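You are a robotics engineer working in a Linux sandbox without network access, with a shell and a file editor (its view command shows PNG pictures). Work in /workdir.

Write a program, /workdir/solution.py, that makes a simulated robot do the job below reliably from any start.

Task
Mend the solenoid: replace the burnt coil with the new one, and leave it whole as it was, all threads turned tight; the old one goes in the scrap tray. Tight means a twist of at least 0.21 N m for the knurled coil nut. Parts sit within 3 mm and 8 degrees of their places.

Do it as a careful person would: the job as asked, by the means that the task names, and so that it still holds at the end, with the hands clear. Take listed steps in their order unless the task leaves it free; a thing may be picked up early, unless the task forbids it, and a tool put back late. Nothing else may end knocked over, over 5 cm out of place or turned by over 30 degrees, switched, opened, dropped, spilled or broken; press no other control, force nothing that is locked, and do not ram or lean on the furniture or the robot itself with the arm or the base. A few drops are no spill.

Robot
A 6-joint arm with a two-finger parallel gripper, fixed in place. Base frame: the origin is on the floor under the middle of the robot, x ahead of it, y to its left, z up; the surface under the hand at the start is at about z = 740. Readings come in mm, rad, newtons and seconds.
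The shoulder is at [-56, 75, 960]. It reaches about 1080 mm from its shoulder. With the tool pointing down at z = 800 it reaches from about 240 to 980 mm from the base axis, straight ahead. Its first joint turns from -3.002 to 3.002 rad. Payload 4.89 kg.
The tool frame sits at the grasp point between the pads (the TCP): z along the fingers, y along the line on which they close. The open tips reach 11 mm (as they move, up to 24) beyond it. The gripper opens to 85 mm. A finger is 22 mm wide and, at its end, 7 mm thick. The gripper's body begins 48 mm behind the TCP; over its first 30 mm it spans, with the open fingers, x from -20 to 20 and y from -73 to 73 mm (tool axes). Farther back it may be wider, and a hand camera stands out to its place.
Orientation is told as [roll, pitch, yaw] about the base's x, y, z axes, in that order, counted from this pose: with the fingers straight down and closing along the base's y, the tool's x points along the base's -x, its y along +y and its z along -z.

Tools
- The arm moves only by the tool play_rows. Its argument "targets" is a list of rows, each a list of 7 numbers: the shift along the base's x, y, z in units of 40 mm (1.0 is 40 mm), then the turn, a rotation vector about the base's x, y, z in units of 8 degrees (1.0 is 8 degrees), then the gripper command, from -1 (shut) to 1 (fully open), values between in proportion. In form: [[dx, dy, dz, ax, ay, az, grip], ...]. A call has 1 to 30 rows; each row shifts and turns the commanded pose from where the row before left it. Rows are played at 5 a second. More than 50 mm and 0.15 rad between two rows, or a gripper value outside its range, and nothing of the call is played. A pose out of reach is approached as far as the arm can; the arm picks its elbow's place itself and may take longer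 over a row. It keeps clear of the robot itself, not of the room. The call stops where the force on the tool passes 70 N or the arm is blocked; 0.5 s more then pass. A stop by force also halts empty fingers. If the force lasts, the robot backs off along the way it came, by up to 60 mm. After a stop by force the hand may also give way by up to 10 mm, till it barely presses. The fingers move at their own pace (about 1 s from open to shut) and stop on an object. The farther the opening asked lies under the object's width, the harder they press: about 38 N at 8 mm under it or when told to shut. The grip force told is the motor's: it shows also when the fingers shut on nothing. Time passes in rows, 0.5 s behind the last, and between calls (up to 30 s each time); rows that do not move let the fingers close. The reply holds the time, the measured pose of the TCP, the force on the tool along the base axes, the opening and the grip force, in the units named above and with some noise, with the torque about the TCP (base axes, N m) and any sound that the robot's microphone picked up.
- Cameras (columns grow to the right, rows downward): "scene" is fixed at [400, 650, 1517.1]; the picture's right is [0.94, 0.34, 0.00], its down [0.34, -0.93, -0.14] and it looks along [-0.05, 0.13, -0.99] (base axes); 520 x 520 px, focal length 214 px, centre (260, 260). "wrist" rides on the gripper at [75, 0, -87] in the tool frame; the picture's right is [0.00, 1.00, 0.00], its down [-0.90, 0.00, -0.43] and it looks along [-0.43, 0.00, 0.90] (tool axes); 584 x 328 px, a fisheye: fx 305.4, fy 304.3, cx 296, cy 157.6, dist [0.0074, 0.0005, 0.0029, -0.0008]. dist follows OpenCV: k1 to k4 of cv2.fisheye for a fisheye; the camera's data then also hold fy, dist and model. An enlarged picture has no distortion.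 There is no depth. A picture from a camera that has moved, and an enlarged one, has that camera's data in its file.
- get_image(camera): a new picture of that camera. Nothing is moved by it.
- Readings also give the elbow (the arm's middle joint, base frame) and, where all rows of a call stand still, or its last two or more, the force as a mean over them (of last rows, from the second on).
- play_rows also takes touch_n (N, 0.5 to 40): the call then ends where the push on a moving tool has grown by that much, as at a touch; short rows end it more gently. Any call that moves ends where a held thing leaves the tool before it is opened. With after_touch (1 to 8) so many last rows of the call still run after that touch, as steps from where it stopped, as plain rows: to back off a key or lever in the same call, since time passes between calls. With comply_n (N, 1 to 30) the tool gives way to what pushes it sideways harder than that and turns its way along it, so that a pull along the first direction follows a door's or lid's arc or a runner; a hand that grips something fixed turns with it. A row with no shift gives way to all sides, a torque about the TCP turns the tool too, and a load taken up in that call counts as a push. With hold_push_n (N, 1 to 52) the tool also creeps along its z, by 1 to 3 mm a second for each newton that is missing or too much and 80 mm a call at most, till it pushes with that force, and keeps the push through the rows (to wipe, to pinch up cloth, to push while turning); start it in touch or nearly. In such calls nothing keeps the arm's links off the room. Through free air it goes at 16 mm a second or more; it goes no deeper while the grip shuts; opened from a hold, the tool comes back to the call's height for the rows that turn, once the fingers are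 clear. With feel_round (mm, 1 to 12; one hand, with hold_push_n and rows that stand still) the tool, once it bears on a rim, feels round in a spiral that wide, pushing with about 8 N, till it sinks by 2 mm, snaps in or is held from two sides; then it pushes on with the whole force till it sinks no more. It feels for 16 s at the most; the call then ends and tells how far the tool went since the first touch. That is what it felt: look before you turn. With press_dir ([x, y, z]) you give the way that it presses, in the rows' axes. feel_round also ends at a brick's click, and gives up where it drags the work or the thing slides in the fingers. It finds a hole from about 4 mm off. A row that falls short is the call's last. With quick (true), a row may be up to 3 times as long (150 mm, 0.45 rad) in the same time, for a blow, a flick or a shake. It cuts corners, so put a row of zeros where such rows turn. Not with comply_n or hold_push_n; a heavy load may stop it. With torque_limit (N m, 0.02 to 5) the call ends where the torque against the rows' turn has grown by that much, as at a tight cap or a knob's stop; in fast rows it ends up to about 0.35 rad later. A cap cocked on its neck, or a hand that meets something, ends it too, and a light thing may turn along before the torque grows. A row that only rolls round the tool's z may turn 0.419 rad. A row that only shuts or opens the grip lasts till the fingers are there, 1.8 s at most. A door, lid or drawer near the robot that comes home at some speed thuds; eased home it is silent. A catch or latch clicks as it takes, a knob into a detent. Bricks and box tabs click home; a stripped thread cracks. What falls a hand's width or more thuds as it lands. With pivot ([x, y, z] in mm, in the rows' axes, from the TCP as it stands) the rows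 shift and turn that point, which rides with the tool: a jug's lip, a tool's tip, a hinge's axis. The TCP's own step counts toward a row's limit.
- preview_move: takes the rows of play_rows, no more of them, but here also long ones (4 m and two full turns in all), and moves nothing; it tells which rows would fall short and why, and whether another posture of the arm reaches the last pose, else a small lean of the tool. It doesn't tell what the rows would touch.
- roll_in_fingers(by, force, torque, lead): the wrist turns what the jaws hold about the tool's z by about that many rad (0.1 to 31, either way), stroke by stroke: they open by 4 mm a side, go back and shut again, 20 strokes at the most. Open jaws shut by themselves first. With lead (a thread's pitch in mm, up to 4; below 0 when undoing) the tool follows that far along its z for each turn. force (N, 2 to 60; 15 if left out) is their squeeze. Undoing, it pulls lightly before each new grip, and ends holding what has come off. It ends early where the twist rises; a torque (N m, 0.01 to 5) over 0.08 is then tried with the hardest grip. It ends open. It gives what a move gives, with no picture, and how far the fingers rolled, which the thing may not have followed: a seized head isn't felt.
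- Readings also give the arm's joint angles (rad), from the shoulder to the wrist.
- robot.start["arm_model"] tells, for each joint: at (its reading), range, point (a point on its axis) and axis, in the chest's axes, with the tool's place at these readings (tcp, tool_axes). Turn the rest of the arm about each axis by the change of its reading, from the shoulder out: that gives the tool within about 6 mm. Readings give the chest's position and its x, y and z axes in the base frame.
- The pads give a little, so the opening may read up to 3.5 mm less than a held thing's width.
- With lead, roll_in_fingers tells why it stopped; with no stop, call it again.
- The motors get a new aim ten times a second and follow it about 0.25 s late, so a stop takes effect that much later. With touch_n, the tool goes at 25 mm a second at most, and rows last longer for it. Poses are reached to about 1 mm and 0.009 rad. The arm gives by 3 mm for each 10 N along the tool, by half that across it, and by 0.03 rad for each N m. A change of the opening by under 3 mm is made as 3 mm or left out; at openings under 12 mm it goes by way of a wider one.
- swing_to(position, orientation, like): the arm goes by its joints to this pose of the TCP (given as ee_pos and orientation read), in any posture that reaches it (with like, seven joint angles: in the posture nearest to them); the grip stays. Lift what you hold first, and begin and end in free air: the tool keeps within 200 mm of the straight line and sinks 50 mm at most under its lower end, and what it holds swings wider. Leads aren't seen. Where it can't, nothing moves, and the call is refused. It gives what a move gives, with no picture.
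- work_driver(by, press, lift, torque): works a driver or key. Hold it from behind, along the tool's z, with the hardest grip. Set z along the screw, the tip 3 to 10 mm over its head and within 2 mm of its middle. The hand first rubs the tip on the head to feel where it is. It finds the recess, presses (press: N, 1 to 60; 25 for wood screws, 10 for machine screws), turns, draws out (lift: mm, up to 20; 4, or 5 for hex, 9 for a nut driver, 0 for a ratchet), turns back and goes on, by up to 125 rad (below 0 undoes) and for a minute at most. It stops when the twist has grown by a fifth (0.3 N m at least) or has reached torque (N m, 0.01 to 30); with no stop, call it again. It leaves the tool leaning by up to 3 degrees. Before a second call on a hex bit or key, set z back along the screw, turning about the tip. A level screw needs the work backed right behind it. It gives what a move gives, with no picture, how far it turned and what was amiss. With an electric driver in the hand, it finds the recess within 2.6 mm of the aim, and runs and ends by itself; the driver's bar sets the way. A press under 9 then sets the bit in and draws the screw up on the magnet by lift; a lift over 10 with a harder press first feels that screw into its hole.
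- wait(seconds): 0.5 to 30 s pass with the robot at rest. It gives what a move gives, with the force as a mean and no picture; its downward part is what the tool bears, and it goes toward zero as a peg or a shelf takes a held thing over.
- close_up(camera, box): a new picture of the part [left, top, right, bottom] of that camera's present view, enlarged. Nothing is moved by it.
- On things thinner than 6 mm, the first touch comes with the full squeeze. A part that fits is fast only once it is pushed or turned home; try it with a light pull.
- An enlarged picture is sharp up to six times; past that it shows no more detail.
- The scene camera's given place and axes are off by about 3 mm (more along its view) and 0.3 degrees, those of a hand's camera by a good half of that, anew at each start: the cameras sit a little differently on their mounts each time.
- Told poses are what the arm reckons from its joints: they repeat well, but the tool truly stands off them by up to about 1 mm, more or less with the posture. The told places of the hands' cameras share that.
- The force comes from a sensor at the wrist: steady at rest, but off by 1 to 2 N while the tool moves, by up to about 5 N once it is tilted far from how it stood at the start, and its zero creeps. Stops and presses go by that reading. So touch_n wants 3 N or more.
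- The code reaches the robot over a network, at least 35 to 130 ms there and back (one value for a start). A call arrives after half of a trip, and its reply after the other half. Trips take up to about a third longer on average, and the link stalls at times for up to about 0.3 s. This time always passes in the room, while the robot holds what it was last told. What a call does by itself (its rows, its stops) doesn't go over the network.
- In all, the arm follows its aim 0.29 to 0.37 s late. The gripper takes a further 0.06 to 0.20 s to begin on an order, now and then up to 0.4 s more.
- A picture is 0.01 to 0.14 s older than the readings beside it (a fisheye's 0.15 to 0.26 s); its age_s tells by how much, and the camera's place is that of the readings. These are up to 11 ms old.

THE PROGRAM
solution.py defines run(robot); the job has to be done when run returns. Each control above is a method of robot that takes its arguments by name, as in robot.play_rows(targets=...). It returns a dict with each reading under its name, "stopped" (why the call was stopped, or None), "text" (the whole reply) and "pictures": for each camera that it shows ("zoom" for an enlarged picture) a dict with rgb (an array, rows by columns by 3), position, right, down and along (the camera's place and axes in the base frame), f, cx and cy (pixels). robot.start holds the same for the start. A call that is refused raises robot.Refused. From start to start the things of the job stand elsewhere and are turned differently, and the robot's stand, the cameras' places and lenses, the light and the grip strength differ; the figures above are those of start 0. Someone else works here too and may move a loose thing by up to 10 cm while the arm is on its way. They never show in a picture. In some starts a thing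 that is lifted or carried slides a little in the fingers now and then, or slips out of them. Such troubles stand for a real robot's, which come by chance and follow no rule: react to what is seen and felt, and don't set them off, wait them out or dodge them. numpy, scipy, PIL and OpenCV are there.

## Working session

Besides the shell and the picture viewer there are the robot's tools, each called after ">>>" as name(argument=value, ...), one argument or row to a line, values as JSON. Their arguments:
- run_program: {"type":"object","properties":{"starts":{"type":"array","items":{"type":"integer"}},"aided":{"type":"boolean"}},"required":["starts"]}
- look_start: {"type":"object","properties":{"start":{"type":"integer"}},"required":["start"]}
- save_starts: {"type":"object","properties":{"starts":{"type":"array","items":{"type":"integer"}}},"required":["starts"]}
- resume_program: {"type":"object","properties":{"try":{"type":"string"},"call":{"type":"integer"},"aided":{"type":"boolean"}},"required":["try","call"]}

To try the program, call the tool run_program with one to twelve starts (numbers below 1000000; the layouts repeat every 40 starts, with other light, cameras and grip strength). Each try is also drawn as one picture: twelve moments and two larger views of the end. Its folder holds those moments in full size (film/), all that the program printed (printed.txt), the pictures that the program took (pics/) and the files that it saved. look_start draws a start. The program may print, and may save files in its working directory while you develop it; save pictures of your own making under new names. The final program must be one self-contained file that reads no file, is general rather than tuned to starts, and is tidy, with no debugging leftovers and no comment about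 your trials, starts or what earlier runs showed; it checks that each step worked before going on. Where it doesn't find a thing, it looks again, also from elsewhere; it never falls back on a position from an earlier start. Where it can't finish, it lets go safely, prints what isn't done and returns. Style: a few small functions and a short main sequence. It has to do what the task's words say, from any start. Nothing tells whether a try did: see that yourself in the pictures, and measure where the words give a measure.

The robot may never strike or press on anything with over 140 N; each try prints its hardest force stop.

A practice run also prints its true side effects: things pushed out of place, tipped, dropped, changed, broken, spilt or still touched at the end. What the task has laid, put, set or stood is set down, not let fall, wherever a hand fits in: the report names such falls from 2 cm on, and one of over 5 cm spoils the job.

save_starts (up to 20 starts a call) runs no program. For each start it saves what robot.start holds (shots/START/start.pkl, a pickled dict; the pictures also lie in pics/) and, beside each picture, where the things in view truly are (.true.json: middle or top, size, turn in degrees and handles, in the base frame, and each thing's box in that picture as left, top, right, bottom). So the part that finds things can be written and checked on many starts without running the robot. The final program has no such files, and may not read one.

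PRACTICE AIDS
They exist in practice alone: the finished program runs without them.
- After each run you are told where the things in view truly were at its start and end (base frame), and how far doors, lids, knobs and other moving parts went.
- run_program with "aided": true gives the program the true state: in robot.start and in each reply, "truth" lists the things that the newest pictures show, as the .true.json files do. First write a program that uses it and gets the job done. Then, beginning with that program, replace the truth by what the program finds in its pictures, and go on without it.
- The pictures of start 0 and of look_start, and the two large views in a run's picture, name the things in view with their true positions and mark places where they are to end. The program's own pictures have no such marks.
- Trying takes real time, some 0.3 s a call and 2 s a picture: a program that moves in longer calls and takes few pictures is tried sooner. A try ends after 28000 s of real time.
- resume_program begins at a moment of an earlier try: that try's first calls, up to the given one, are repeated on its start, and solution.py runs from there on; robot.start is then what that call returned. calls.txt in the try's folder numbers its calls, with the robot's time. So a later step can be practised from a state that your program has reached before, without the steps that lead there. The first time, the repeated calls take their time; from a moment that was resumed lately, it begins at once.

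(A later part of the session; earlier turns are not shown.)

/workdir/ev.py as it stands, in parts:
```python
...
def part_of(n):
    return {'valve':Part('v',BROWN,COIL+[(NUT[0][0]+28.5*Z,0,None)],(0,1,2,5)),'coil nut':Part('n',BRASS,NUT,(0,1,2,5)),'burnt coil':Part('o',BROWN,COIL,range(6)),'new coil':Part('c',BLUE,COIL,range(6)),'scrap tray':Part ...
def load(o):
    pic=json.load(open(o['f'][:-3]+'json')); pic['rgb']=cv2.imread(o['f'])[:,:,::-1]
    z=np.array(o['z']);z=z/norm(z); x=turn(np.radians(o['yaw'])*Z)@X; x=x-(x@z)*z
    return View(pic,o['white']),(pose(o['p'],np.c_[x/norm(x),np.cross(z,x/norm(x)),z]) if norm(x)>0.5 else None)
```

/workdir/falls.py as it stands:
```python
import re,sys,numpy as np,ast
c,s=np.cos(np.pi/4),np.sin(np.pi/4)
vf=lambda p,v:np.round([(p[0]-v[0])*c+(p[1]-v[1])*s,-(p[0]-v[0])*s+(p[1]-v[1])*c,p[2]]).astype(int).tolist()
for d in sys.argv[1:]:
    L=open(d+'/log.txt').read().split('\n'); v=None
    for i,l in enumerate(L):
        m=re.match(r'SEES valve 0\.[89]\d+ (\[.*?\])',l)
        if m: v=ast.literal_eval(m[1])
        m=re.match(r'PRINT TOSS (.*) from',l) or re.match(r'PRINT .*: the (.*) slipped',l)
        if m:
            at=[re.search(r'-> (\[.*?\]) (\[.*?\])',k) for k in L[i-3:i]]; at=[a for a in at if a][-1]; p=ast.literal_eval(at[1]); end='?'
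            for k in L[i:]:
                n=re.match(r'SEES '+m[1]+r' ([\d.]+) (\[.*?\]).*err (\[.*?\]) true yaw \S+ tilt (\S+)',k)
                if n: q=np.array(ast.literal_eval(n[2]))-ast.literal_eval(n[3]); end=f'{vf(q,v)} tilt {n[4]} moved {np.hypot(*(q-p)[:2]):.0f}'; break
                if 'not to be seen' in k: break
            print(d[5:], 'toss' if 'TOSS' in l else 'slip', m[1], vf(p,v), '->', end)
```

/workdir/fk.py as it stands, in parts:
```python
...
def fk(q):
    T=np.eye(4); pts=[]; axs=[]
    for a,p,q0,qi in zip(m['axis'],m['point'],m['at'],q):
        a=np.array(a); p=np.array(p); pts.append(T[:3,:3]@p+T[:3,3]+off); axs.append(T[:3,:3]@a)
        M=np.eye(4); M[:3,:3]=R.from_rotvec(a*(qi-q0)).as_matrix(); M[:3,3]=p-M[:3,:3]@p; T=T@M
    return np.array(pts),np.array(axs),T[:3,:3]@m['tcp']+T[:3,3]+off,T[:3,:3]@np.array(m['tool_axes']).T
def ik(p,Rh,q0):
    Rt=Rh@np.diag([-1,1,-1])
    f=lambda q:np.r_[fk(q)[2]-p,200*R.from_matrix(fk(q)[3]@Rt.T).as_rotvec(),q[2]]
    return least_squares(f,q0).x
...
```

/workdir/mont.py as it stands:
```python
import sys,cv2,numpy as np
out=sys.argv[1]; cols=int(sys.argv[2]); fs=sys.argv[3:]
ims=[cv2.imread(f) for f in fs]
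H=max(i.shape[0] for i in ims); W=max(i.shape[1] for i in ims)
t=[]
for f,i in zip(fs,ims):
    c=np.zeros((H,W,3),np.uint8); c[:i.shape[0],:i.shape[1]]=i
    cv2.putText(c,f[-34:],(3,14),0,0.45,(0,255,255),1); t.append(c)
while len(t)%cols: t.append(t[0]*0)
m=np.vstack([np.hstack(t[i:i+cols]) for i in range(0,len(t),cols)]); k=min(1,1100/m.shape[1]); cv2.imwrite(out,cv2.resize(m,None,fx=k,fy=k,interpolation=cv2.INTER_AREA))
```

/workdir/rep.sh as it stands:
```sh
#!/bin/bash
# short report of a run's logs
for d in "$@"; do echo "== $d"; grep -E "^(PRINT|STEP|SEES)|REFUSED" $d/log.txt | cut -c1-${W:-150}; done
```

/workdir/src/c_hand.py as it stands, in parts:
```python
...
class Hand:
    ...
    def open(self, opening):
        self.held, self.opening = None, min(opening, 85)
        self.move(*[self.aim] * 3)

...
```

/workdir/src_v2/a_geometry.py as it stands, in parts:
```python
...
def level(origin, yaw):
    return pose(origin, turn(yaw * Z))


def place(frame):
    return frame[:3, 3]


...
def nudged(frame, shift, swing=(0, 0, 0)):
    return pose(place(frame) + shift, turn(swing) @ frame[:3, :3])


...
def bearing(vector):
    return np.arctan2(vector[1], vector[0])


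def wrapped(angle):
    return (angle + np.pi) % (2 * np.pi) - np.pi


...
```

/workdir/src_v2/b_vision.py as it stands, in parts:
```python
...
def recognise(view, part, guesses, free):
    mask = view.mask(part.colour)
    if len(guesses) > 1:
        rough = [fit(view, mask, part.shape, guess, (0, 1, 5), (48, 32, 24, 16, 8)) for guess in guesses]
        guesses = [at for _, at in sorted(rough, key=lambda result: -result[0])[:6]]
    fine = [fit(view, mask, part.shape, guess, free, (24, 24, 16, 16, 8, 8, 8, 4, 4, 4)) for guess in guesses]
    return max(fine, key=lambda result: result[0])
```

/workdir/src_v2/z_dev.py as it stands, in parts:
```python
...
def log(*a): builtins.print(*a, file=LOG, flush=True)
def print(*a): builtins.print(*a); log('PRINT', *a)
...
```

```bash
cd /workdir && W=150 ./rep.sh runs/025_start42 | head -24; W=150 ./rep.sh runs/025_start45 | awk '/STEP fit_new/,0'; W=150 ./rep.sh runs/025_start49 | awk '/STEP put_on/,0'; python3 falls.py runs/025*
```

```text
== runs/025_start42
STEP find_parts
SEES scrap tray 0.974 [700.0, 472.0, 755.0] yaw 44.8 z-axis [0.0, 0.0, 1.0] err [0.0, -2.0, 0.0] true yaw -45.0 tilt 0 cpu 0.2
SEES scrap tray 0.976 [699.4, 471.8, 755.0] yaw 44.8 z-axis [0.0, 0.0, 1.0] err [-0.6, -2.2, 0.0] true yaw -45.0 tilt 0 cpu 0.3
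SEES valve 0.876 [537.0, 608.4, 829.2] yaw 44.7 z-axis [0.0, 0.0, 1.0] err [-0.3, 0.1, -2.8] true yaw -45.0 tilt 0 cpu 0.5
SEES valve 0.890 [538.4, 607.4, 830.3] yaw 45.3 z-axis [0.0, 0.0, 1.0] err [1.1, -0.9, -1.7] true yaw -45.0 tilt 0 cpu 0.5
SEES valve 0.793 [535.1, 607.3, 831.1] yaw 45.4 z-axis [0.0, 0.0, 1.0] err [-2.2, -1.1, -0.9] true yaw -45.0 tilt 0 cpu 0.0
PRINT find_parts: the nut on the valve is not to be seen
SEES scrap tray 0.977 [699.6, 472.1, 755.0] yaw 44.9 z-axis [0.0, 0.0, 1.0] err [-0.4, -1.9, 0.0] true yaw -45.0 tilt 0 cpu 0.3
SEES valve 0.878 [536.1, 609.3, 828.0] yaw 44.6 z-axis [0.0, 0.0, 1.0] err [-1.2, 1.0, -4.0] true yaw -45.0 tilt 0 cpu 0.5
SEES valve 0.894 [538.1, 607.3, 830.4] yaw 45.5 z-axis [0.0, 0.0, 1.0] err [0.8, -1.1, -1.6] true yaw -45.0 tilt 0 cpu 0.5
SEES valve 0.801 [535.2, 607.2, 830.8] yaw 45.3 z-axis [0.0, 0.0, 1.0] err [-2.0, -1.1, -1.2] true yaw -45.0 tilt 0 cpu 0.0
SEES coil nut 0.984 [534.5, 608.5, 862.5] yaw 45.4 z-axis [0.0, 0.0, 1.0] err [-2.5, 0.5, 2.5] true yaw -45.0 tilt 0 cpu 0.0
SEES valve 0.885 [538.5, 609.2, 832.8] yaw 44.9 z-axis [0.0, 0.0, 1.0] err [1.2, 0.9, 0.8] true yaw -45.0 tilt 0 cpu 0.1
SEES coil nut 0.977 [538.8, 608.9, 862.2] yaw 44.7 z-axis [0.0, 0.0, 1.0] err [1.8, 0.9, 2.2] true yaw -45.0 tilt 0 cpu 0.0
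SEES new coil 0.941 [462.8, 788.0, 760.9] yaw 32.9 z-axis [-0.01, 0.0, 1.0] err [1.5, -0.1, -1.2] true yaw -56.0 tilt 0 cpu 1.4
SEES new coil 0.947 [461.6, 788.1, 761.1] yaw 33.4 z-axis [-0.01, 0.0, 1.0] err [0.3, -0.0, -1.0] true yaw -56.0 tilt 0 cpu 1.3
STEP take_off_nut
SEES coil nut 0.968 [536.6, 608.7, 860.8] yaw 45.1 z-axis [0.0, 0.0, 1.0] err [-0.4, 0.7, 0.8] true yaw -45.0 tilt 0 cpu 0.0
STEP scrap_old_coil
SEES scrap tray 0.967 [699.9, 473.8, 755.0] yaw 44.9 z-axis [0.0, 0.0, 1.0] err [-0.1, -0.2, 0.0] true yaw -45.0 tilt 0 cpu 0.3
SEES burnt coil 0.931 [538.1, 609.6, 829.1] yaw 45.8 z-axis [-0.02, -0.01, 1.0] err [0.8, 1.2, -3.1] true yaw -45.0 tilt 0 cpu 1.3
SEES burnt coil 0.923 [538.3, 609.8, 828.6] yaw 44.6 z-axis [-0.02, -0.01, 1.0] err [1.0, 1.5, -3.5] true yaw -45.0 tilt 0 cpu 0.1
PRINT scrap_old_coil: the burnt coil slipped out of the fingers
STEP fit_new_coil
SEES new coil 0.951 [594.7, 754.5, 759.9] yaw -81.4 z-axis [0.0, -0.0, 1.0] err [0.6, 0.9, -2.1] true yaw -171.0 tilt 0 cpu 1.5
SEES new coil 0.941 [594.4, 753.2, 760.5] yaw -81.4 z-axis [0.0, 0.01, 1.0] err [0.3, -0.4, -1.6] true yaw -171.0 tilt 0 cpu 0.1
SEES new coil 0.931 [594.0, 751.8, 830.5] yaw -22.4 z-axis [-0.02, 0.0, 1.0] err [1.1, 0.7, -1.7] true yaw -112.0 tilt 1 cpu 0.1
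SEES new coil 0.074 [660.0, 721.1, 718.1] yaw -157.2 z-axis [-0.35, -0.24, 0.91] err [20.3, -139.2, -45.8] true yaw 128.0 tilt 90 cpu 1.4
SEES new coil 0.513 [686.7, 898.7, 719.9] yaw 36.1 z-axis [-0.53, 0.17, -0.83] err [35.0, 31.6, -44.4] true yaw 128.0 tilt 90 cpu 1.4
SEES new coil 0.585 [787.2, 741.7, 796.1] yaw 32.9 z-axis [-0.59, 0.8, 0.07] err [136.3, -124.5, 24.4] true yaw 128.0 tilt 90 cpu 1.3
SEES new coil 0.589 [791.9, 741.8, 792.6] yaw 32.5 z-axis [-0.35, -0.48, 0.81] err [140.7, -124.5, 21.4] true yaw 128.0 tilt 90 cpu 1.4
SEES new coil 0.968 [646.6, 864.5, 758.1] yaw 9.8 z-axis [-0.79, -0.61, -0.0] err [0.6, 1.5, -1.4] true yaw 128.0 tilt 90 cpu 1.3
SEES new coil 0.952 [647.0, 865.2, 756.8] yaw 131.0 z-axis [-0.78, -0.63, 0.0] err [1.1, 2.0, -2.7] true yaw 128.0 tilt 90 cpu 1.4
SEES new coil 0.964 [646.5, 864.5, 757.8] yaw -136.3 z-axis [-0.79, -0.62, 0.0] err [0.6, 1.5, -1.7] true yaw 128.0 tilt 90 cpu 0.1
PRINT fit_new_coil: the fingers missed the new coil
SEES new coil 0.961 [645.7, 865.4, 756.9] yaw 135.8 z-axis [-0.76, -0.65, 0.0] err [0.7, 1.3, -2.6] true yaw 130.0 tilt 90 cpu 1.4
SEES new coil 0.968 [645.2, 865.3, 758.0] yaw -159.0 z-axis [-0.76, -0.65, 0.0] err [0.2, 1.3, -1.5] true yaw 130.0 tilt 90 cpu 0.1
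PRINT fit_new_coil: the fingers missed the new coil
SEES new coil 0.966 [643.8, 866.7, 757.4] yaw 138.2 z-axis [-0.74, -0.67, 0.0] err [0.9, 1.7, -2.1] true yaw 132.0 tilt 90 cpu 1.4
SEES new coil 0.966 [643.7, 866.7, 757.9] yaw -146.2 z-axis [-0.75, -0.66, 0.0] err [0.7, 1.7, -1.6] true yaw 132.0 tilt 90 cpu 0.1
SEES new coil 0.910 [538.8, 547.9, 748.4] yaw -65.7 z-axis [0.88, 0.48, -0.0] err [2.6, 3.1, -11.1] true yaw 119.0 tilt 90 cpu 1.3
SEES new coil 0.912 [537.8, 546.8, 756.0] yaw -122.5 z-axis [0.88, 0.47, -0.05] err [2.0, 2.1, -3.5] true yaw 119.0 tilt 90 cpu 0.1
SEES new coil 0.965 [554.3, 551.9, 757.3] yaw 35.1 z-axis [0.49, -0.87, -0.0] err [0.1, 0.9, -2.2] true yaw -151.0 tilt 90 cpu 1.4
SEES new coil 0.948 [553.8, 551.8, 757.7] yaw -87.8 z-axis [0.49, -0.87, 0.0] err [-0.2, 0.8, -1.8] true yaw -151.0 tilt 90 cpu 0.1
SEES new coil 0.937 [556.7, 531.2, 760.5] yaw 99.0 z-axis [0.0, -0.01, 1.0] err [-0.1, 1.8, -1.6] true yaw 9.0 tilt 0 cpu 1.3
SEES new coil 0.941 [556.5, 530.9, 761.0] yaw 98.7 z-axis [-0.0, 0.0, 1.0] err [-0.3, 1.5, -1.0] true yaw 9.0 tilt 0 cpu 0.1
SEES new coil 0.922 [643.5, 644.4, 901.9] yaw 44.2 z-axis [-0.01, -0.01, 1.0] err [1.1, 1.2, -1.2] true yaw -45.0 tilt 0 cpu 0.1
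SEES new coil 0.948 [644.1, 644.9, 830.6] yaw 45.4 z-axis [-0.01, -0.01, 1.0] err [0.8, 1.5, -1.5] true yaw -45.0 tilt 0 cpu 1.3
STEP put_on_nut
SEES coil nut 0.093 [643.3, 644.7, 850.0] yaw 45.0 z-axis [0.0, 0.0, 1.0] err [146.3, -64.3, 104.0] true yaw 92.0 tilt 0 cpu 0.0
SEES coil nut 0.977 [497.5, 710.7, 743.6] yaw 3.0 z-axis [0.0, 0.0, 1.0] err [0.5, 1.7, -2.4] true yaw 92.0 tilt 0 cpu 0.5
SEES coil nut 0.981 [497.5, 710.5, 745.1] yaw 0.3 z-axis [0.0, 0.0, 1.0] err [0.5, 1.5, -0.9] true yaw 92.0 tilt 0 cpu 0.0
SEES coil nut 0.950 [643.6, 645.1, 886.1] yaw 47.3 z-axis [-0.0, 0.0, 1.0] err [0.6, 1.1, -1.9] true yaw 92.0 tilt 0 cpu 0.0
SEES coil nut 0.921 [643.3, 644.7, 870.7] yaw 45.0 z-axis [0.0, 0.0, 1.0] err [0.3, 0.7, -0.3] true yaw 92.0 tilt 0 cpu 0.0
SEES coil nut 0.780 [643.3, 644.7, 860.8] yaw 45.0 z-axis [0.0, 0.0, 1.0] err [0.3, 0.7, 0.8] true yaw 109.0 tilt 0 cpu 0.0
STEP withdraw
PRINT The solenoid is mended.
PRINT calls 419 time 768.2
STEP put_on_nut
SEES coil nut 0.097 [573.2, 642.3, 846.4] yaw 45.2 z-axis [0.0, 0.0, 1.0] err [115.2, -111.7, 100.4] true yaw 91.0 tilt 0 cpu 0.0
SEES coil nut 0.989 [458.5, 752.7, 744.3] yaw -0.5 z-axis [0.0, 0.0, 1.0] err [0.5, -1.3, -1.7] true yaw 91.0 tilt 0 cpu 0.5
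SEES coil nut 0.981 [458.4, 752.8, 745.5] yaw 1.7 z-axis [0.0, 0.0, 1.0] err [0.4, -1.2, -0.5] true yaw 91.0 tilt 0 cpu 0.0
PRINT put_on_nut: the fingers missed the coil nut
SEES coil nut 0.097 [573.2, 642.3, 845.6] yaw 45.2 z-axis [0.0, 0.0, 1.0] err [185.2, -114.7, 99.6] true yaw 85.0 tilt 0 cpu 0.0
SEES coil nut 0.034 [503.3, 797.6, 703.2] yaw -10.9 z-axis [0.0, 0.0, 1.0] err [115.3, 40.6, -42.8] true yaw 85.0 tilt 0 cpu 0.5
SEES coil nut 0.990 [388.6, 756.5, 742.8] yaw 3.1 z-axis [0.0, 0.0, 1.0] err [0.6, -0.5, -3.2] true yaw 85.0 tilt 0 cpu 0.5
SEES coil nut 0.983 [388.6, 756.3, 744.4] yaw -4.8 z-axis [0.0, 0.0, 1.0] err [0.6, -0.7, -1.6] true yaw 85.0 tilt 0 cpu 0.5
SEES coil nut 0.987 [388.4, 756.2, 745.5] yaw -0.8 z-axis [0.0, 0.0, 1.0] err [0.4, -0.8, -0.5] true yaw 85.0 tilt 0 cpu 0.0
SEES coil nut 0.951 [574.4, 641.3, 887.3] yaw 56.1 z-axis [0.0, 0.0, 1.0] err [1.4, -0.7, -0.7] true yaw 84.0 tilt 0 cpu 0.0
SEES coil nut 0.893 [573.2, 642.3, 871.3] yaw 45.2 z-axis [0.0, 0.0, 1.0] err [0.2, -0.7, 0.3] true yaw 84.0 tilt 0 cpu 0.0
SEES coil nut 0.789 [573.2, 642.3, 861.6] yaw 45.2 z-axis [0.0, 0.0, 1.0] err [0.2, -0.7, 1.6] true yaw 102.0 tilt 0 cpu 0.0
STEP withdraw
PRINT The solenoid is mended.
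PRINT calls 296 time 630.6
025_start19 slip coil nut [2, 2, 908] -> [0, 0, 871] tilt 0 moved 3
025_start40 slip new coil [2, -5, 929] -> [120, 348, 766] tilt 90 moved 372
025_start42 slip burnt coil [0, 1, 890] -> [-2, 1, 832] tilt 0 moved 3
025_start44 slip new coil [-123, 97, 814] -> [-129, 95, 762] tilt 0 moved 7
025_start46 slip coil nut [-35, 83, 855] -> [10, 122, 746] tilt 0 moved 60
025_start46 slip coil nut [5, 50, 904] -> [-8, 113, 746] tilt 0 moved 64
025_start47 slip burnt coil [2, 0, 911] -> [0, 0, 832] tilt 0 moved 2
025_start47 slip new coil [-129, 1, 840] -> [-120, 12, 762] tilt 0 moved 14
```

```bash
cd /workdir && awk '/STEP fit_new/,0' runs/025_start45/log.txt | cut -c1-200 | head -36; python3 mont.py /tmp/m.png 3 runs/025_start40/s281.jpg runs/025_start42/s0[12]*.jpg runs/025_start42/s03*.jpg
```

```text
STEP fit_new_coil
 #138 316.5 n=13 d=[-202.6, 225.0, 0.0] r=[0.0, 0.0, 0.34]  -> [555.9, 705.8, 924.5] [-0.002, 0.002, 0.615] F[0.4, 0.0, 0.2] T0.0 w85.3 g0.1 
 #139 317.7 n=2 d=[0.0, 0.0, 0.0] r=[0.0, 0.0, 0.0]  -> [556.0, 705.7, 924.2] [0.0, 0.002, 0.615] F[0.6, -0.02, 0.37] T0.0 w85.3 g0.1 
 #140 close_up {'camera': 'wrist', 'box': [247, 105, 381, 239]}
SEES new coil 0.951 [594.7, 754.5, 759.9] yaw -81.4 z-axis [0.0, -0.0, 1.0] err [0.6, 0.9, -2.1] true yaw -171.0 tilt 0 cpu 1.5
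 #141 preview would fall short: row 1 (row 1: joint 3 at its end (1 is at the shoulder); short by 21.0 mm and 0.0 rad; no clear posture reaches the last pose from h
 #143 323.3 n=16 d=[38.4, 48.5, -104.6] r=[0.07, 0.01, -2.04]  -> [594.4, 753.8, 819.8] [0.038, 0.031, -1.426] F[-0.3, 0.0, -0.2] T0.03 w54.5 g0.0 
 #144 324.4 n=2 d=[0.0, 0.0, 0.0] r=[0.0, -0.0, 0.0]  -> [594.4, 753.7, 820.1] [0.038, 0.032, -1.424] F[-0.04, 0.03, 0.43] T0.02 w54.5 g0.1 
 #145 close_up {'camera': 'wrist', 'box': [176, 51, 405, 280]}
SEES new coil 0.941 [594.4, 753.2, 760.5] yaw -81.4 z-axis [0.0, 0.01, 1.0] err [0.3, -0.4, -1.6] true yaw -171.0 tilt 0 cpu 0.1
 #146 preview would fall short: row 3, 4 (row 3: joint 3 at its end (1 is at the shoulder); short by 4.0 mm and 0.244 rad; no clear posture reaches the last pose fr
 #148 325.6 n=1 d=[-0.3, -1.1, 0.5] r=[0.0, 0.0, 0.0]  -> [593.7, 752.8, 821.0] [0.038, 0.032, -1.424] F[-0.1, 0.0, 0.3] T0.0 w54.5 g0.1 
 #149 328.5 n=11 d=[0.1, -0.0, -51.1] r=[0.0, 0.0, 0.0] {'touch_n': 6} -> [593.6, 752.5, 770.4] [0.038, 0.031, -1.415] F[0.0, -0.1, 1.0] T0.04 w54.5 g0.0 
 #150 330.4 n=3 d=[0.0, 0.0, 0.0] r=[0.0, -0.0, 0.0]  -> [593.5, 752.4, 770.3] [0.04, 0.035, -1.416] F[0.07, -0.01, 1.12] T0.03 w40.0 g47.8 
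 #151 333.2 n=6 d=[0.0, 0.0, 51.8] r=[-0.0, 0.0, 0.0] {'touch_n': 25} -> [593.6, 752.5, 821.7] [0.042, 0.037, -1.414] F[0.2, 0.2, -2.3] T0.0 w40.0 g47.7 
 #152 335.7 n=24 d=[50.8, -108.1, 92.7] r=[-0.01, 0.05, 2.21]  -> [593.0, 751.1, 839.7] [0.019, 0.021, -0.38] F[-0.1, 0.0, -1.9] T0.01 w40.0 g47.9 {'out of reach, approached as far as the arm can': 'r
 #153 336.9 n=2 d=[0.0, 0.0, 0.0] r=[0.0, 0.0, -0.0]  -> [593.0, 751.1, 839.7] [0.019, 0.021, -0.38] F[0.25, -0.22, -1.67] T0.01 w40.0 g47.8 
 #154 close_up {'camera': 'wrist', 'box': [140, 65, 451, 328]}
SEES new coil 0.931 [594.0, 751.8, 830.5] yaw -22.4 z-axis [-0.02, 0.0, 1.0] err [1.1, 0.7, -1.7] true yaw -112.0 tilt 1 cpu 0.1
 #155 340.9 n=26 d=[50.7, -107.5, 7.1] r=[-0.02, 0.03, 1.18] {'touch_n': 13} -> [621.0, 688.3, 843.3] [0.0, 0.021, 0.325] F[0.3, 0.2, -0.6] T0.03 w40.0 g48.4 {'stopped in row 17': 'the force on the to
 #156 342.6 n=3 d=[0.0, 0.0, 0.0] r=[0.0, 0.0, -0.0]  -> [620.2, 689.5, 843.8] [-0.004, 0.019, 0.323] F[-1.08, 1.43, 1.09] T-0.02 w52.8 g0.5 
 #157 345.7 n=7 d=[0.0, 0.0, 60.0] r=[0.0, 0.0, -0.0] {'touch_n': 25} -> [621.3, 689.0, 903.6] [0.0, 0.019, 0.323] F[0.0, 0.5, -0.1] T0.0 w52.4 g0.1 
 #158 346.8 n=2 d=[-19.1, -22.1, 20.9] r=[0.01, -0.02, 0.23]  -> [601.4, 666.8, 924.1] [0.005, -0.001, 0.557] F[0.0, 0.5, -0.1] T0.02 w52.4 g0.1 
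 #159 348.6 n=2 d=[0.0, 0.0, 0.0] r=[0.0, 0.0, 0.0]  -> [601.6, 666.5, 924.1] [0.005, 0.0, 0.558] F[0.27, 0.35, 0.03] T0.02 w85.3 g0.1 
 #160 close_up {'camera': 'wrist', 'box': [234, 71, 374, 211]}
SEES new coil 0.074 [660.0, 721.1, 718.1] yaw -157.2 z-axis [-0.35, -0.24, 0.91] err [20.3, -139.2, -45.8] true yaw 128.0 tilt 90 cpu 1.4
 #161 352.1 n=7 d=[-49.8, -54.9, 135.3] r=[-0.0, -0.0, -0.0]  -> [551.7, 612.2, 1059.7] [0.007, -0.002, 0.559] F[0.3, 0.0, -0.1] T0.02 w85.3 g0.1 
 #162 353.3 n=2 d=[0.0, 0.0, 0.0] r=[-0.0, 0.0, -0.0]  -> [551.7, 612.4, 1059.5] [0.005, 0.0, 0.559] F[0.46, 0.16, -0.12] T0.01 w85.3 g0.1 
 #163 get_image {'camera': 'wrist'}
 #164 354.5 n=2 d=[0.0, 0.0, 0.0] r=[0.0, -0.0, 0.0]  -> [551.7, 612.4, 1059.6] [0.005, 0.0, 0.559] F[0.46, 0.16, -0.09] T0.02 w85.3 g0.0 
 #165 close_up {'camera': 'wrist', 'box': [357, 181, 431, 255]}
SEES new coil 0.513 [686.7, 898.7, 719.9] yaw 36.1 z-axis [-0.53, 0.17, -0.83] err [35.0, 31.6, -44.4] true yaw 128.0 tilt 90 cpu 1.4
 #166 357.1 n=2 d=[0.0, 0.0, 0.0] r=[0.0, -0.0, 0.0]  -> [551.7, 612.4, 1059.6] [0.005, 0.0, 0.559] F[0.46, 0.22, -0.13] T0.02 w85.3 g0.1 
 #167 close_up {'camera': 'wrist', 'box': [247, 214, 319, 286]}
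SEES new coil 0.585 [787.2, 741.7, 796.1] yaw 32.9 z-axis [-0.59, 0.8, 0.07] err [136.3, -124.5, 24.4] true yaw 128.0 tilt 90 cpu 1.3
 #168 360.2 n=5 d=[85.7, -90.1, 0.0] r=[-0.0, -0.0, -0.15]  -> [637.5, 521.7, 1059.5] [0.002, 0.002, 0.401] F[0.0, 0.6, 0.5] T0.03 w85.3 g0.0 
```

View /tmp/m.png

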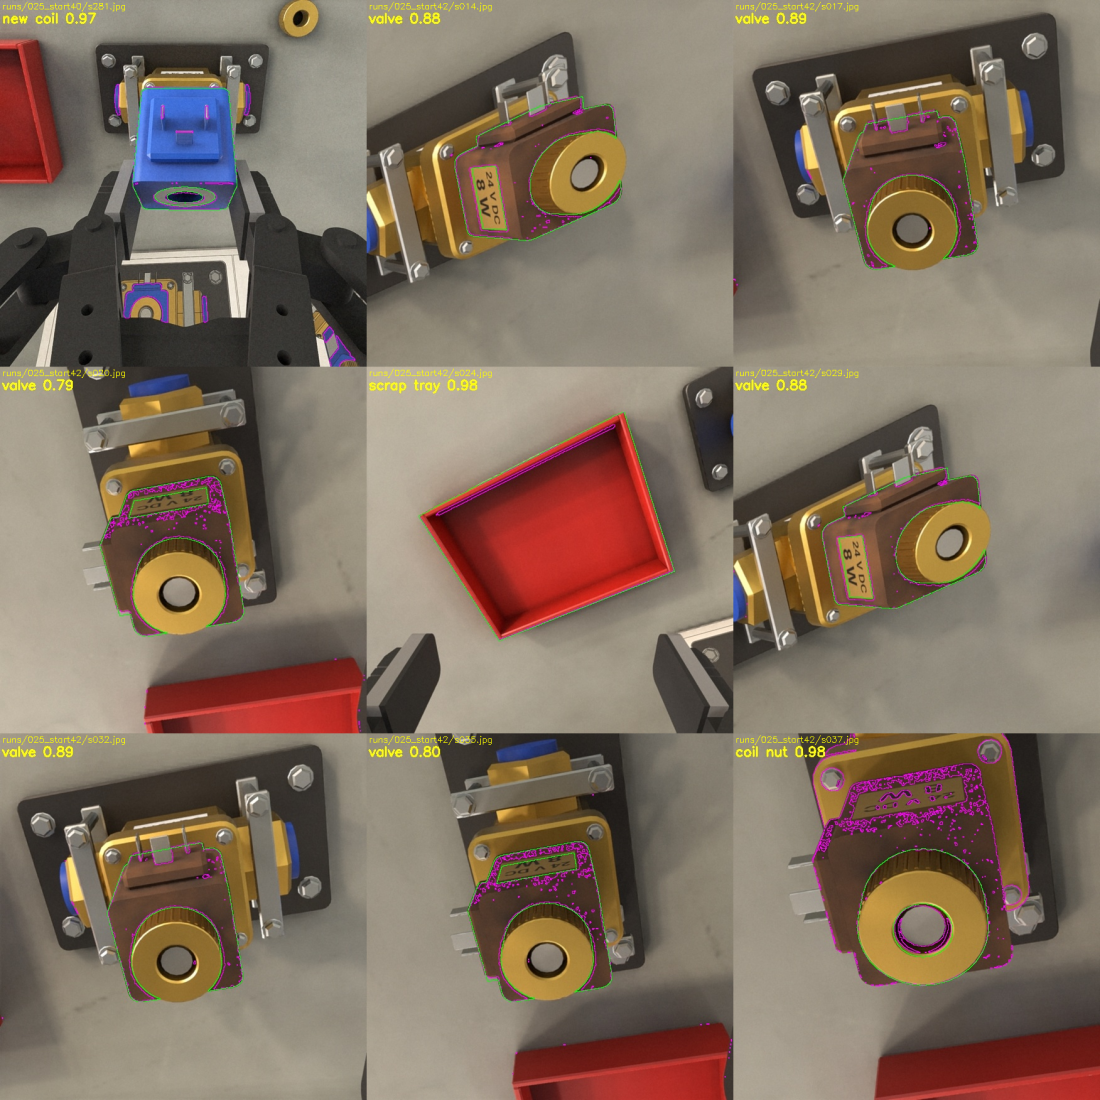

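```bash
cd /workdir && grep -l "out of reach, approached" runs/02[2-5]*/log.txt | while read f; do echo $f; grep "out of reach, approached" $f | cut -c1-140; done; cat fk.py; python3 - <<'E'
import re,glob,collections,numpy as np,ast
S=collections.defaultdict(list);F=collections.defaultdict(list)
for f in glob.glob('/workdir/runs/02[2-5]*/log.txt'):
    for l in open(f):
        m=re.match(r'SEES (.*?) (-?[\d.]+) \[.*err (\[.*?\])',l)
        if m:
            e=np.linalg.norm(ast.literal_eval(m[3])[:2]); (S if e<14 else F)[m[1]].append(float(m[2]))
for k in S: print(k,len(S[k]),'true lowest',sorted(S[k])[:14],'false highest',sorted(F[k])[-8:])
E
```

```text
runs/023_start16/log.txt
 #189 373.9 n=3 d=[0.0, 0.0, 8.0] r=[0.0, 0.28, -0.0]  -> [531.3, 773.2, 855.3] [0.002, 0.075, -0.003] F[-0.2, 0.2, -0.7] T0.02 w39.9 g39.7 
runs/025_start45/log.txt
 #152 335.7 n=24 d=[50.8, -108.1, 92.7] r=[-0.01, 0.05, 2.21]  -> [593.0, 751.1, 839.7] [0.019, 0.021, -0.38] F[-0.1, 0.0, -1.9] T0.01 w40.0
import pickle,numpy as np
from scipy.spatial.transform import Rotation as R
from scipy.optimize import least_squares
m=pickle.load(open('shots/3/start.pkl','rb'))['arm_model']; off=np.array([0,0,960.])
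def fk(q):
    T=np.eye(4); pts=[]; axs=[]
    for a,p,q0,qi in zip(m['axis'],m['point'],m['at'],q):
        a=np.array(a); p=np.array(p); pts.append(T[:3,:3]@p+T[:3,3]+off); axs.append(T[:3,:3]@a)
        M=np.eye(4); M[:3,:3]=R.from_rotvec(a*(qi-q0)).as_matrix(); M[:3,3]=p-M[:3,:3]@p; T=T@M
    return np.array(pts),np.array(axs),T[:3,:3]@m['tcp']+T[:3,3]+off,T[:3,:3]@np.array(m['tool_axes']).T
def ik(p,Rh,q0):
    Rt=Rh@np.diag([-1,1,-1])
    f=lambda q:np.r_[fk(q)[2]-p,200*R.from_matrix(fk(q)[3]@Rt.T).as_rotvec(),q[2]]
    return least_squares(f,q0).x
def report(q):
    pts,axs,tcp,A=fk(q)
    hand=np.array([tcp+A@[x,y,z] for x in(-18,18) for y in(-73,73) for z in(-20,-48,-78)]+[tcp+A@[100,y,-z] for y in(-30,30) for z in (65,110)])
    seg=lambda a,b:np.linspace(a,b,40)
    w1=seg(pts[4]-50*(pts[5]-pts[4])/127,pts[5]); fa=seg(pts[3],pts[4])
    d=lambda s:np.linalg.norm(hand[:,None]-s[None],axis=2).min()
    print(np.round(q,2),'hand to wrist-1 axis %.0f, to forearm axis %.0f, wrist-1 z %.0f at'%(d(w1),d(fa),pts[4][2]),np.round(pts[4][:2]))
if __name__=='__main__':
    q=np.array([1.168,0.977,0,1.709,2.964,2.684,-1.876]); print(np.round(fk(q)[2])); report(q)
    for spot in([392,565,770],[480,330,770],[560,560,770]):
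      for rel in(-1.6,-1.9,-2.1,-2.3):
        p=np.array(spot,float); mid=np.arctan2(p[1],p[0])-0.18; q=np.array([mid,0.9,0,1.7,2.6,1.57,-rel])
        for t in np.linspace(0,65,8):
            q=ik(p,(R.from_rotvec([0,0,mid+rel])*R.from_rotvec([0,np.radians(t),0])).as_matrix(),q)
        print(spot,rel,end=' '); report(q)
scrap tray 84 true lowest [0.835, 0.838, 0.843, 0.844, 0.862, 0.865, 0.865, 0.865, 0.866, 0.867, 0.867, 0.867, 0.868, 0.871] false highest []
valve 82 true lowest [0.793, 0.801, 0.87, 0.876, 0.877, 0.878, 0.883, 0.885, 0.886, 0.886, 0.888, 0.888, 0.889, 0.89] false highest [0.88]
coil nut 225 true lowest [0.765, 0.77, 0.77, 0.772, 0.774, 0.774, 0.776, 0.776, 0.778, 0.78, 0.78, 0.784, 0.786, 0.789] false highest [0.098, 0.098, 0.098, 0.098, 0.098, 0.098, 0.6, 0.676]
new coil 246 true lowest [0.802, 0.818, 0.841, 0.91, 0.91, 0.912, 0.912, 0.912, 0.913, 0.92, 0.92, 0.922, 0.922, 0.922] false highest [0.669, 0.672, 0.68, 0.696, 0.699, 0.702, 0.815, 0.963]
burnt coil 81 true lowest [0.875, 0.883, 0.885, 0.89, 0.891, 0.896, 0.908, 0.909, 0.911, 0.913, 0.916, 0.917, 0.919, 0.921] false highest [0.075, 0.075, 0.078, 0.081, 0.409]
```

```bash
cd /workdir && grep -H "SEES valve" runs/02[2-5]*/log.txt | python3 -c "
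import sys,re,ast,numpy as np
for l in sys.stdin:
    m=re.search(r'err (\[.*?\])',l)
    if m and np.linalg.norm(ast.literal_eval(m[1])[:2])>6: print(l[:170])"; cat > reach.py <<'E'
from fk import *
import glob
for z in (780,845,880,913,925,935,945,960,1000,1060):
    lo,hi=700,1100; q=np.array([0.6,0.9,0,1.0,2.0,1.57,0.6])
    out=[]
    for b in (0.55,0.785,1.1):
        r=780; q=np.array([b-0.2,0.9,0,1.4,2.3,1.57,0])
        while True:
            p=np.array([r*np.cos(b),r*np.sin(b),z]); q=ik(p,R.from_rotvec([0,0,b-0.2]).as_matrix(),q)
            if np.linalg.norm(fk(q)[2]-p)>0.5 or q[3]<m['range'][3][0]: break
            r+=3
        out.append(r-3)
    print(z,out)
print(m['range'])
for s in range(20):
    st=pickle.load(open(f'shots/{s}/start.pkl','rb')); print(st['chest position'],np.round(st['arm_model']['point'][0]),np.round(st['arm_model']['point'][1]),end=' | ')
E
python3 reach.py
```

```text
runs/025_start41/log.txt:SEES valve 0.886 [644.4, 649.4, 827.1] yaw 44.5 z-axis [0.0, 0.0, 1.0] err [1.1, 6.2, -4.9] true yaw -45.0 tilt 0 cpu 0.5

runs/025_start46/log.txt:SEES valve 0.880 [642.5, 646.4, 833.6] yaw -135.5 z-axis [0.0, 0.0, 1.0] err [9.8, 13.6, 1.6] true yaw -45.0 tilt 0 cpu 0.4

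780 [972, 963, 948]
845 [966, 957, 942]
880 [960, 951, 936]
913 [951, 942, 927]
925 [948, 939, 924]
935 [948, 936, 921]
945 [945, 936, 918]
960 [939, 930, 915]
1000 [927, 918, 900]
1060 [900, 891, 876]
[[-2.96706, 2.96706], [-1.65806, 1.95477], [0.0, 0.0], [0.03491, 2.86234], [-1.15192, 4.76475], [-2.96706, 2.96706], [-3.05433, 3.05433]]
[-0.0, -0.1, 960.0] [60.  0.  0.] [-56.  75.   0.] | [0.2, -0.0, 959.9] [60.  0.  0.] [-74.  35.   0.] | [-0.0, 0.1, 959.9] [60.  0.  0.] [-17. 115.   0.] | [-0.1, 0.1, 959.8] [60.  0.  0.] [-52.  80.   0.] | [-0.1, -0.1, 960.1] [60.  0.  0.] [ 33. 135.   0.] | [0.1, 0.1, 960.2] [60.  0.  0.] [-54.  78.   0.] | [0.1, 0.1, 959.9] [60.  0.  0.] [-73.  36.   0.] | [0.1, -0.1, 960.1] [60.  0.  0.] [ 96. 133.   0.] | [0.0, 0.1, 960.1] [60.  0.  0.] [-53.  79.   0.] | [0.0, 0.1, 959.9] [60.  0.  0.] [ 39. 136.   0.] | [-0.1, -0.0, 960.2] [60.  0.  0.] [-67.  55.   0.] | [0.2, -0.1, 960.0] [60.  0.  0.] [-66.  57.   0.] | [-0.2, 0.0, 960.1] [60.  0.  0.] [-63.  63.   0.] | [0.0, 0.0, 959.9] [60.  0.  0.] [ 42. 137.   0.] | [0.1, -0.0, 960.0] [60.  0.  0.] [-30. 104.   0.] | [0.0, 0.1, 959.9] [60.  0.  0.] [ 87. 135.   0.] | [0.0, -0.1, 960.1] [60.  0.  0.] [ 86. 136.   0.] | [-0.0, -0.1, 960.0] [60.  0.  0.] [-68.  52.   0.] | [0.1, -0.3, 960.1] [60.  0.  0.] [ 29. 134.   0.] | [-0.1, -0.1, 960.0] [60.  0.  0.] [ 20. 132.   0.] | 
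```

```bash
cd /workdir && cat mkset.py ev.py; ls runs/025_start46/pics | head -20; grep "SEES valve" runs/025_start46/log.txt
```

```text
import re,sys,glob,json,pickle,ast,numpy as np,cv2
out=[]
for d in sys.argv[1:]:
    L=open(d+'/log.txt').read().split('\n')
    zs=sorted(glob.glob(d+'/pics/*_zoom.png'),key=lambda f:int(f.split('/')[-1].split('_')[0]))
    ws=sorted(glob.glob(d+'/pics/*_wrist.png'),key=lambda f:int(f.split('/')[-1].split('_')[0]))
    white=np.median(cv2.imread(ws[2])[:,:,::-1],axis=(0,1)); S=[l for l in L if l.startswith('SEES')]
    if len(S)!=len(zs): print(d,len(S),len(zs))
    for l,f in zip(S,zs):
        m=re.match(r'SEES (.*?) (-?[\d.]+) (\[.*?\]) yaw (\S+) z-axis (\[.*?\]) (?:err (\[.*?\]))?',l)
        if m[6] and float(m[2])>0.55 and np.linalg.norm(ast.literal_eval(m[6]))<25:
            out.append(dict(f=f,name=m[1],score=float(m[2]),p=ast.literal_eval(m[3]),yaw=float(m[4]),z=ast.literal_eval(m[5]),err=ast.literal_eval(m[6]),white=white))
pickle.dump(out,open('set.pkl','wb'))
for n in sorted({o['name'] for o in out}):
    s=[o['score'] for o in out if o['name']==n]; print(n,len(s),np.round(np.percentile(s,[0,2,5,10,25,50,90]),2))
import pickle,json,sys,numpy as np,cv2
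exec(open('src/a_geometry.py').read()+open('src/b_vision.py').read())
S=pickle.load(open('set.pkl','rb'))
def part_of(n):
    return {'valve':Part('v',BROWN,COIL+[(NUT[0][0]+28.5*Z,0,None)],(0,1,2,5)),'coil nut':Part('n',BRASS,NUT,(0,1,2,5)),'burnt coil':Part('o',BROWN,COIL,range(6)),'new coil':Part('c',BLUE,COIL,range(6)),'scrap tray':Part('t',RED,TRAY,(0,1,5))}[n]
def load(o):
    pic=json.load(open(o['f'][:-3]+'json')); pic['rgb']=cv2.imread(o['f'])[:,:,::-1]
    z=np.array(o['z']);z=z/norm(z); x=turn(np.radians(o['yaw'])*Z)@X; x=x-(x@z)*z
    return View(pic,o['white']),(pose(o['p'],np.c_[x/norm(x),np.cross(z,x/norm(x)),z]) if norm(x)>0.5 else None)
000_scene.json
000_scene.png
000_wrist.json
000_wrist.png
001_scene.json
001_scene.png
005_wrist.json
005_wrist.png
007_zoom.json
007_zoom.png
011_zoom.json
011_zoom.png
014_wrist.json
014_wrist.png
017_zoom.json
017_zoom.png
021_zoom.json
021_zoom.png
025_zoom.json
025_zoom.png
SEES valve 0.880 [642.5, 646.4, 833.6] yaw -135.5 z-axis [0.0, 0.0, 1.0] err [9.8, 13.6, 1.6] true yaw -45.0 tilt 0 cpu 0.4
SEES valve 0.902 [643.8, 643.8, 834.9] yaw 45.6 z-axis [0.0, 0.0, 1.0] err [0.6, 0.4, 2.9] true yaw -45.0 tilt 0 cpu 0.4
SEES valve 0.883 [642.6, 644.6, 836.1] yaw 45.4 z-axis [0.0, 0.0, 1.0] err [-0.7, 1.2, 4.1] true yaw -45.0 tilt 0 cpu 0.0
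SEES valve 0.888 [644.6, 643.7, 837.3] yaw 45.0 z-axis [0.0, 0.0, 1.0] err [1.3, 0.4, 5.3] true yaw -45.0 tilt 0 cpu 0.1
```

```bash
cd /workdir && python3 mkset.py runs/022* runs/025* && cat > t11.py <<'E'
from ev import *
# margin between the right way round and the wrong way round, and effect of the blur before the hue
last=None;n=0
for o in S:
    if o['name']!='valve': continue
    d=o['f'].split('/')[1]; n=n+1 if d==last else 0; last=d
    if n==0: print(); print(d,end=' ')
    v,at=load(o); p=part_of('valve'); at=level(place(at),np.pi/4)
    a=recognise(v,p,[at],p.free)[0]; b=max(recognise(v,p,[nudged(at,s,np.pi*Z)],p.free)[0] for s in (0*Z,at[:3,0]*-4))
    print(f'{a:.2f}/{b:.2f}',end=' ')
E
python3 t11.py
```

```text
burnt coil 52 [0.89 0.9  0.91 0.92 0.92 0.93 0.94]
coil nut 137 [0.76 0.77 0.78 0.82 0.95 0.98 0.99]
new coil 130 [0.91 0.91 0.92 0.93 0.94 0.95 0.97]
scrap tray 67 [0.84 0.84 0.86 0.87 0.95 0.96 0.98]
valve 67 [0.79 0.82 0.88 0.89 0.89 0.9  0.92]

022_start11 0.88/0.80 0.91/0.88 0.90/0.66 0.90/0.64 
022_start12 0.90/0.73 0.92/0.89 0.92/0.63 0.91/0.62 
022_start13 0.89/0.83 0.91/0.88 0.91/0.63 0.91/0.63 
022_start3 0.89/0.83 0.92/0.89 0.91/0.62 0.91/0.63 
025_start18 0.89/0.71 0.91/0.88 0.91/0.62 0.91/0.62 
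025_start19 0.90/0.81 0.89/0.87 0.90/0.71 0.91/0.68 
025_start40 0.90/0.74 0.92/0.88 0.91/0.63 0.92/0.63 
025_start41 0.88/0.88 0.91/0.90 0.91/0.63 0.91/0.63 
025_start42 0.88/0.70 0.89/0.86 0.79/0.54 0.87/0.71 0.89/0.86 0.78/0.53 0.88/0.62 
025_start43 0.89/0.83 0.92/0.88 0.91/0.63 0.91/0.63 
025_start44 0.89/0.81 0.91/0.88 0.90/0.67 0.91/0.64 
025_start45 0.88/0.88 0.91/0.89 0.92/0.65 0.91/0.64 
025_start46 0.88/0.88 0.90/0.89 0.88/0.61 0.89/0.64 
025_start47 0.89/0.77 0.90/0.87 0.92/0.69 0.91/0.66 
025_start48 0.90/0.77 0.91/0.88 0.90/0.62 0.91/0.62 
025_start49 0.90/0.83 0.92/0.89 0.91/0.63 0.92/0.63 
```

```bash
cd /workdir && cat > t12.py <<'E'
from ev import *
last=None
for o in S:
    if o['name']!='new coil' or o['z'][2]<0.9: continue
    d=o['f'].split('/')[1]
    if d!=last: print(); print(d[4:],end=' ')
    last=d
    v,at=load(o); p=part_of('new coil')
    a=recognise(v,p,[at],p.free)[0]; b=max(recognise(v,p,[nudged(at,s,np.pi*Z)],p.free)[0] for s in (0*Z,at[:3,0]*-4))
    rel=np.degrees(wrapped(bearing(at[:,0])-bearing(place(at)-v.origin)))
    print(f'[d{norm(place(at)-v.origin):.0f} r{rel:.0f} {a:.2f}/{b:.2f}]',end=' ')
E
python3 t12.py
```

```text
start11 [d420 r18 0.93/0.88] [d262 r107 0.96/0.76] [d261 r105 0.96/0.76] [d166 r1 0.94/0.93] [d124 r1 0.94/0.94] [d196 r14 0.95/0.92] 
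start12 [d411 r159 0.95/0.90] [d262 r-130 0.95/0.83] [d262 r-130 0.96/0.83] [d167 r1 0.94/0.92] [d122 r1 0.92/0.91] [d197 r6 0.95/0.91] 
start13 [d503 r9 0.96/0.96] [d284 r-120 0.96/0.85] [d284 r-120 0.96/0.85] [d167 r-8 0.94/0.92] [d262 r-1 0.94/0.89] [d166 r-0 0.93/0.92] [d122 r-1 0.93/0.92] [d196 r9 0.95/0.91] 
start3 [d387 r-53 0.97/0.83] [d263 r41 0.94/0.86] [d262 r41 0.94/0.86] [d214 r1 0.95/0.91] [d122 r0 0.95/0.95] [d197 r8 0.96/0.92] 
start18 [d455 r-129 0.96/0.89] [d262 r-64 0.95/0.84] [d261 r-65 0.96/0.84] [d166 r0 0.94/0.92] [d122 r0 0.95/0.94] [d196 r4 0.95/0.91] 
start19 [d390 r92 0.95/0.81] [d263 r-17 0.94/0.87] [d263 r-16 0.94/0.88] [d167 r1 0.94/0.93] [d122 r0 0.94/0.94] [d197 r23 0.94/0.90] 
start40 [d483 r41 0.93/0.91] [d263 r119 0.96/0.78] [d262 r119 0.96/0.78] [d166 r0 0.94/0.93] [d260 r93 0.95/0.77] [d166 r-1 0.96/0.94] 
start41 [d419 r30 0.94/0.88] [d260 r90 0.96/0.77] [d260 r91 0.95/0.78] [d166 r-0 0.95/0.93] [d122 r1 0.93/0.93] [d202 r8 0.95/0.92] 
start42 [d446 r-60 0.94/0.87] [d268 r-15 0.95/0.89] [d268 r-14 0.95/0.89] [d164 r-0 0.95/0.93] [d122 r-0 0.94/0.93] [d197 r11 0.96/0.92] 
start43 [d387 r-50 0.97/0.85] [d263 r41 0.92/0.83] [d263 r42 0.91/0.82] [d216 r-1 0.93/0.88] [d122 r-1 0.93/0.93] [d196 r9 0.95/0.91] 
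start44 [d407 r178 0.97/0.91] [d263 r156 0.96/0.89] [d262 r157 0.96/0.89] [d164 r-1 0.93/0.92] [d261 r128 0.96/0.81] [d166 r-1 0.94/0.93] [d122 r1 0.92/0.92] [d196 r17 0.95/0.91] 
start45 [d446 r-151 0.95/0.95] [d286 r-124 0.95/0.86] [d286 r-124 0.95/0.87] [d166 r-2 0.94/0.92] [d123 r-2 0.93/0.93] [d262 r88 0.94/0.79] [d168 r-1 0.94/0.91] [d123 r-1 0.92/0.92] [d201 r14 0.95/0.92] 
start46 [d405 r-133 0.96/0.84] [d262 r-89 0.95/0.78] [d261 r-87 0.95/0.79] [d167 r0 0.94/0.92] [d123 r1 0.95/0.94] [d202 r7 0.95/0.93] 
start47 [d395 r-51 0.93/0.81] [d262 r-129 0.95/0.84] [d263 r-129 0.95/0.83] [d163 r-180 0.97/0.95] [d261 r-89 0.94/0.78] [d202 r0 0.94/0.91] [d264 r-59 0.95/0.84] [d216 r1 0.95/0.90] [d123 r0 0.95/0.94] [d196 r20 0.94/0.91] 
start48 [d448 r-75 0.95/0.84] [d263 r-22 0.94/0.87] [d262 r-22 0.94/0.88] [d165 r1 0.94/0.92] [d122 r1 0.94/0.94] [d196 r9 0.95/0.91] 
start49 [d393 r-32 0.95/0.84] [d262 r36 0.93/0.86] [d262 r36 0.94/0.86] [d165 r85 0.95/0.78] [d262 r45 0.94/0.86] [d167 r-0 0.95/0.93] [d122 r0 0.94/0.94] [d197 r10 0.95/0.91] 
```

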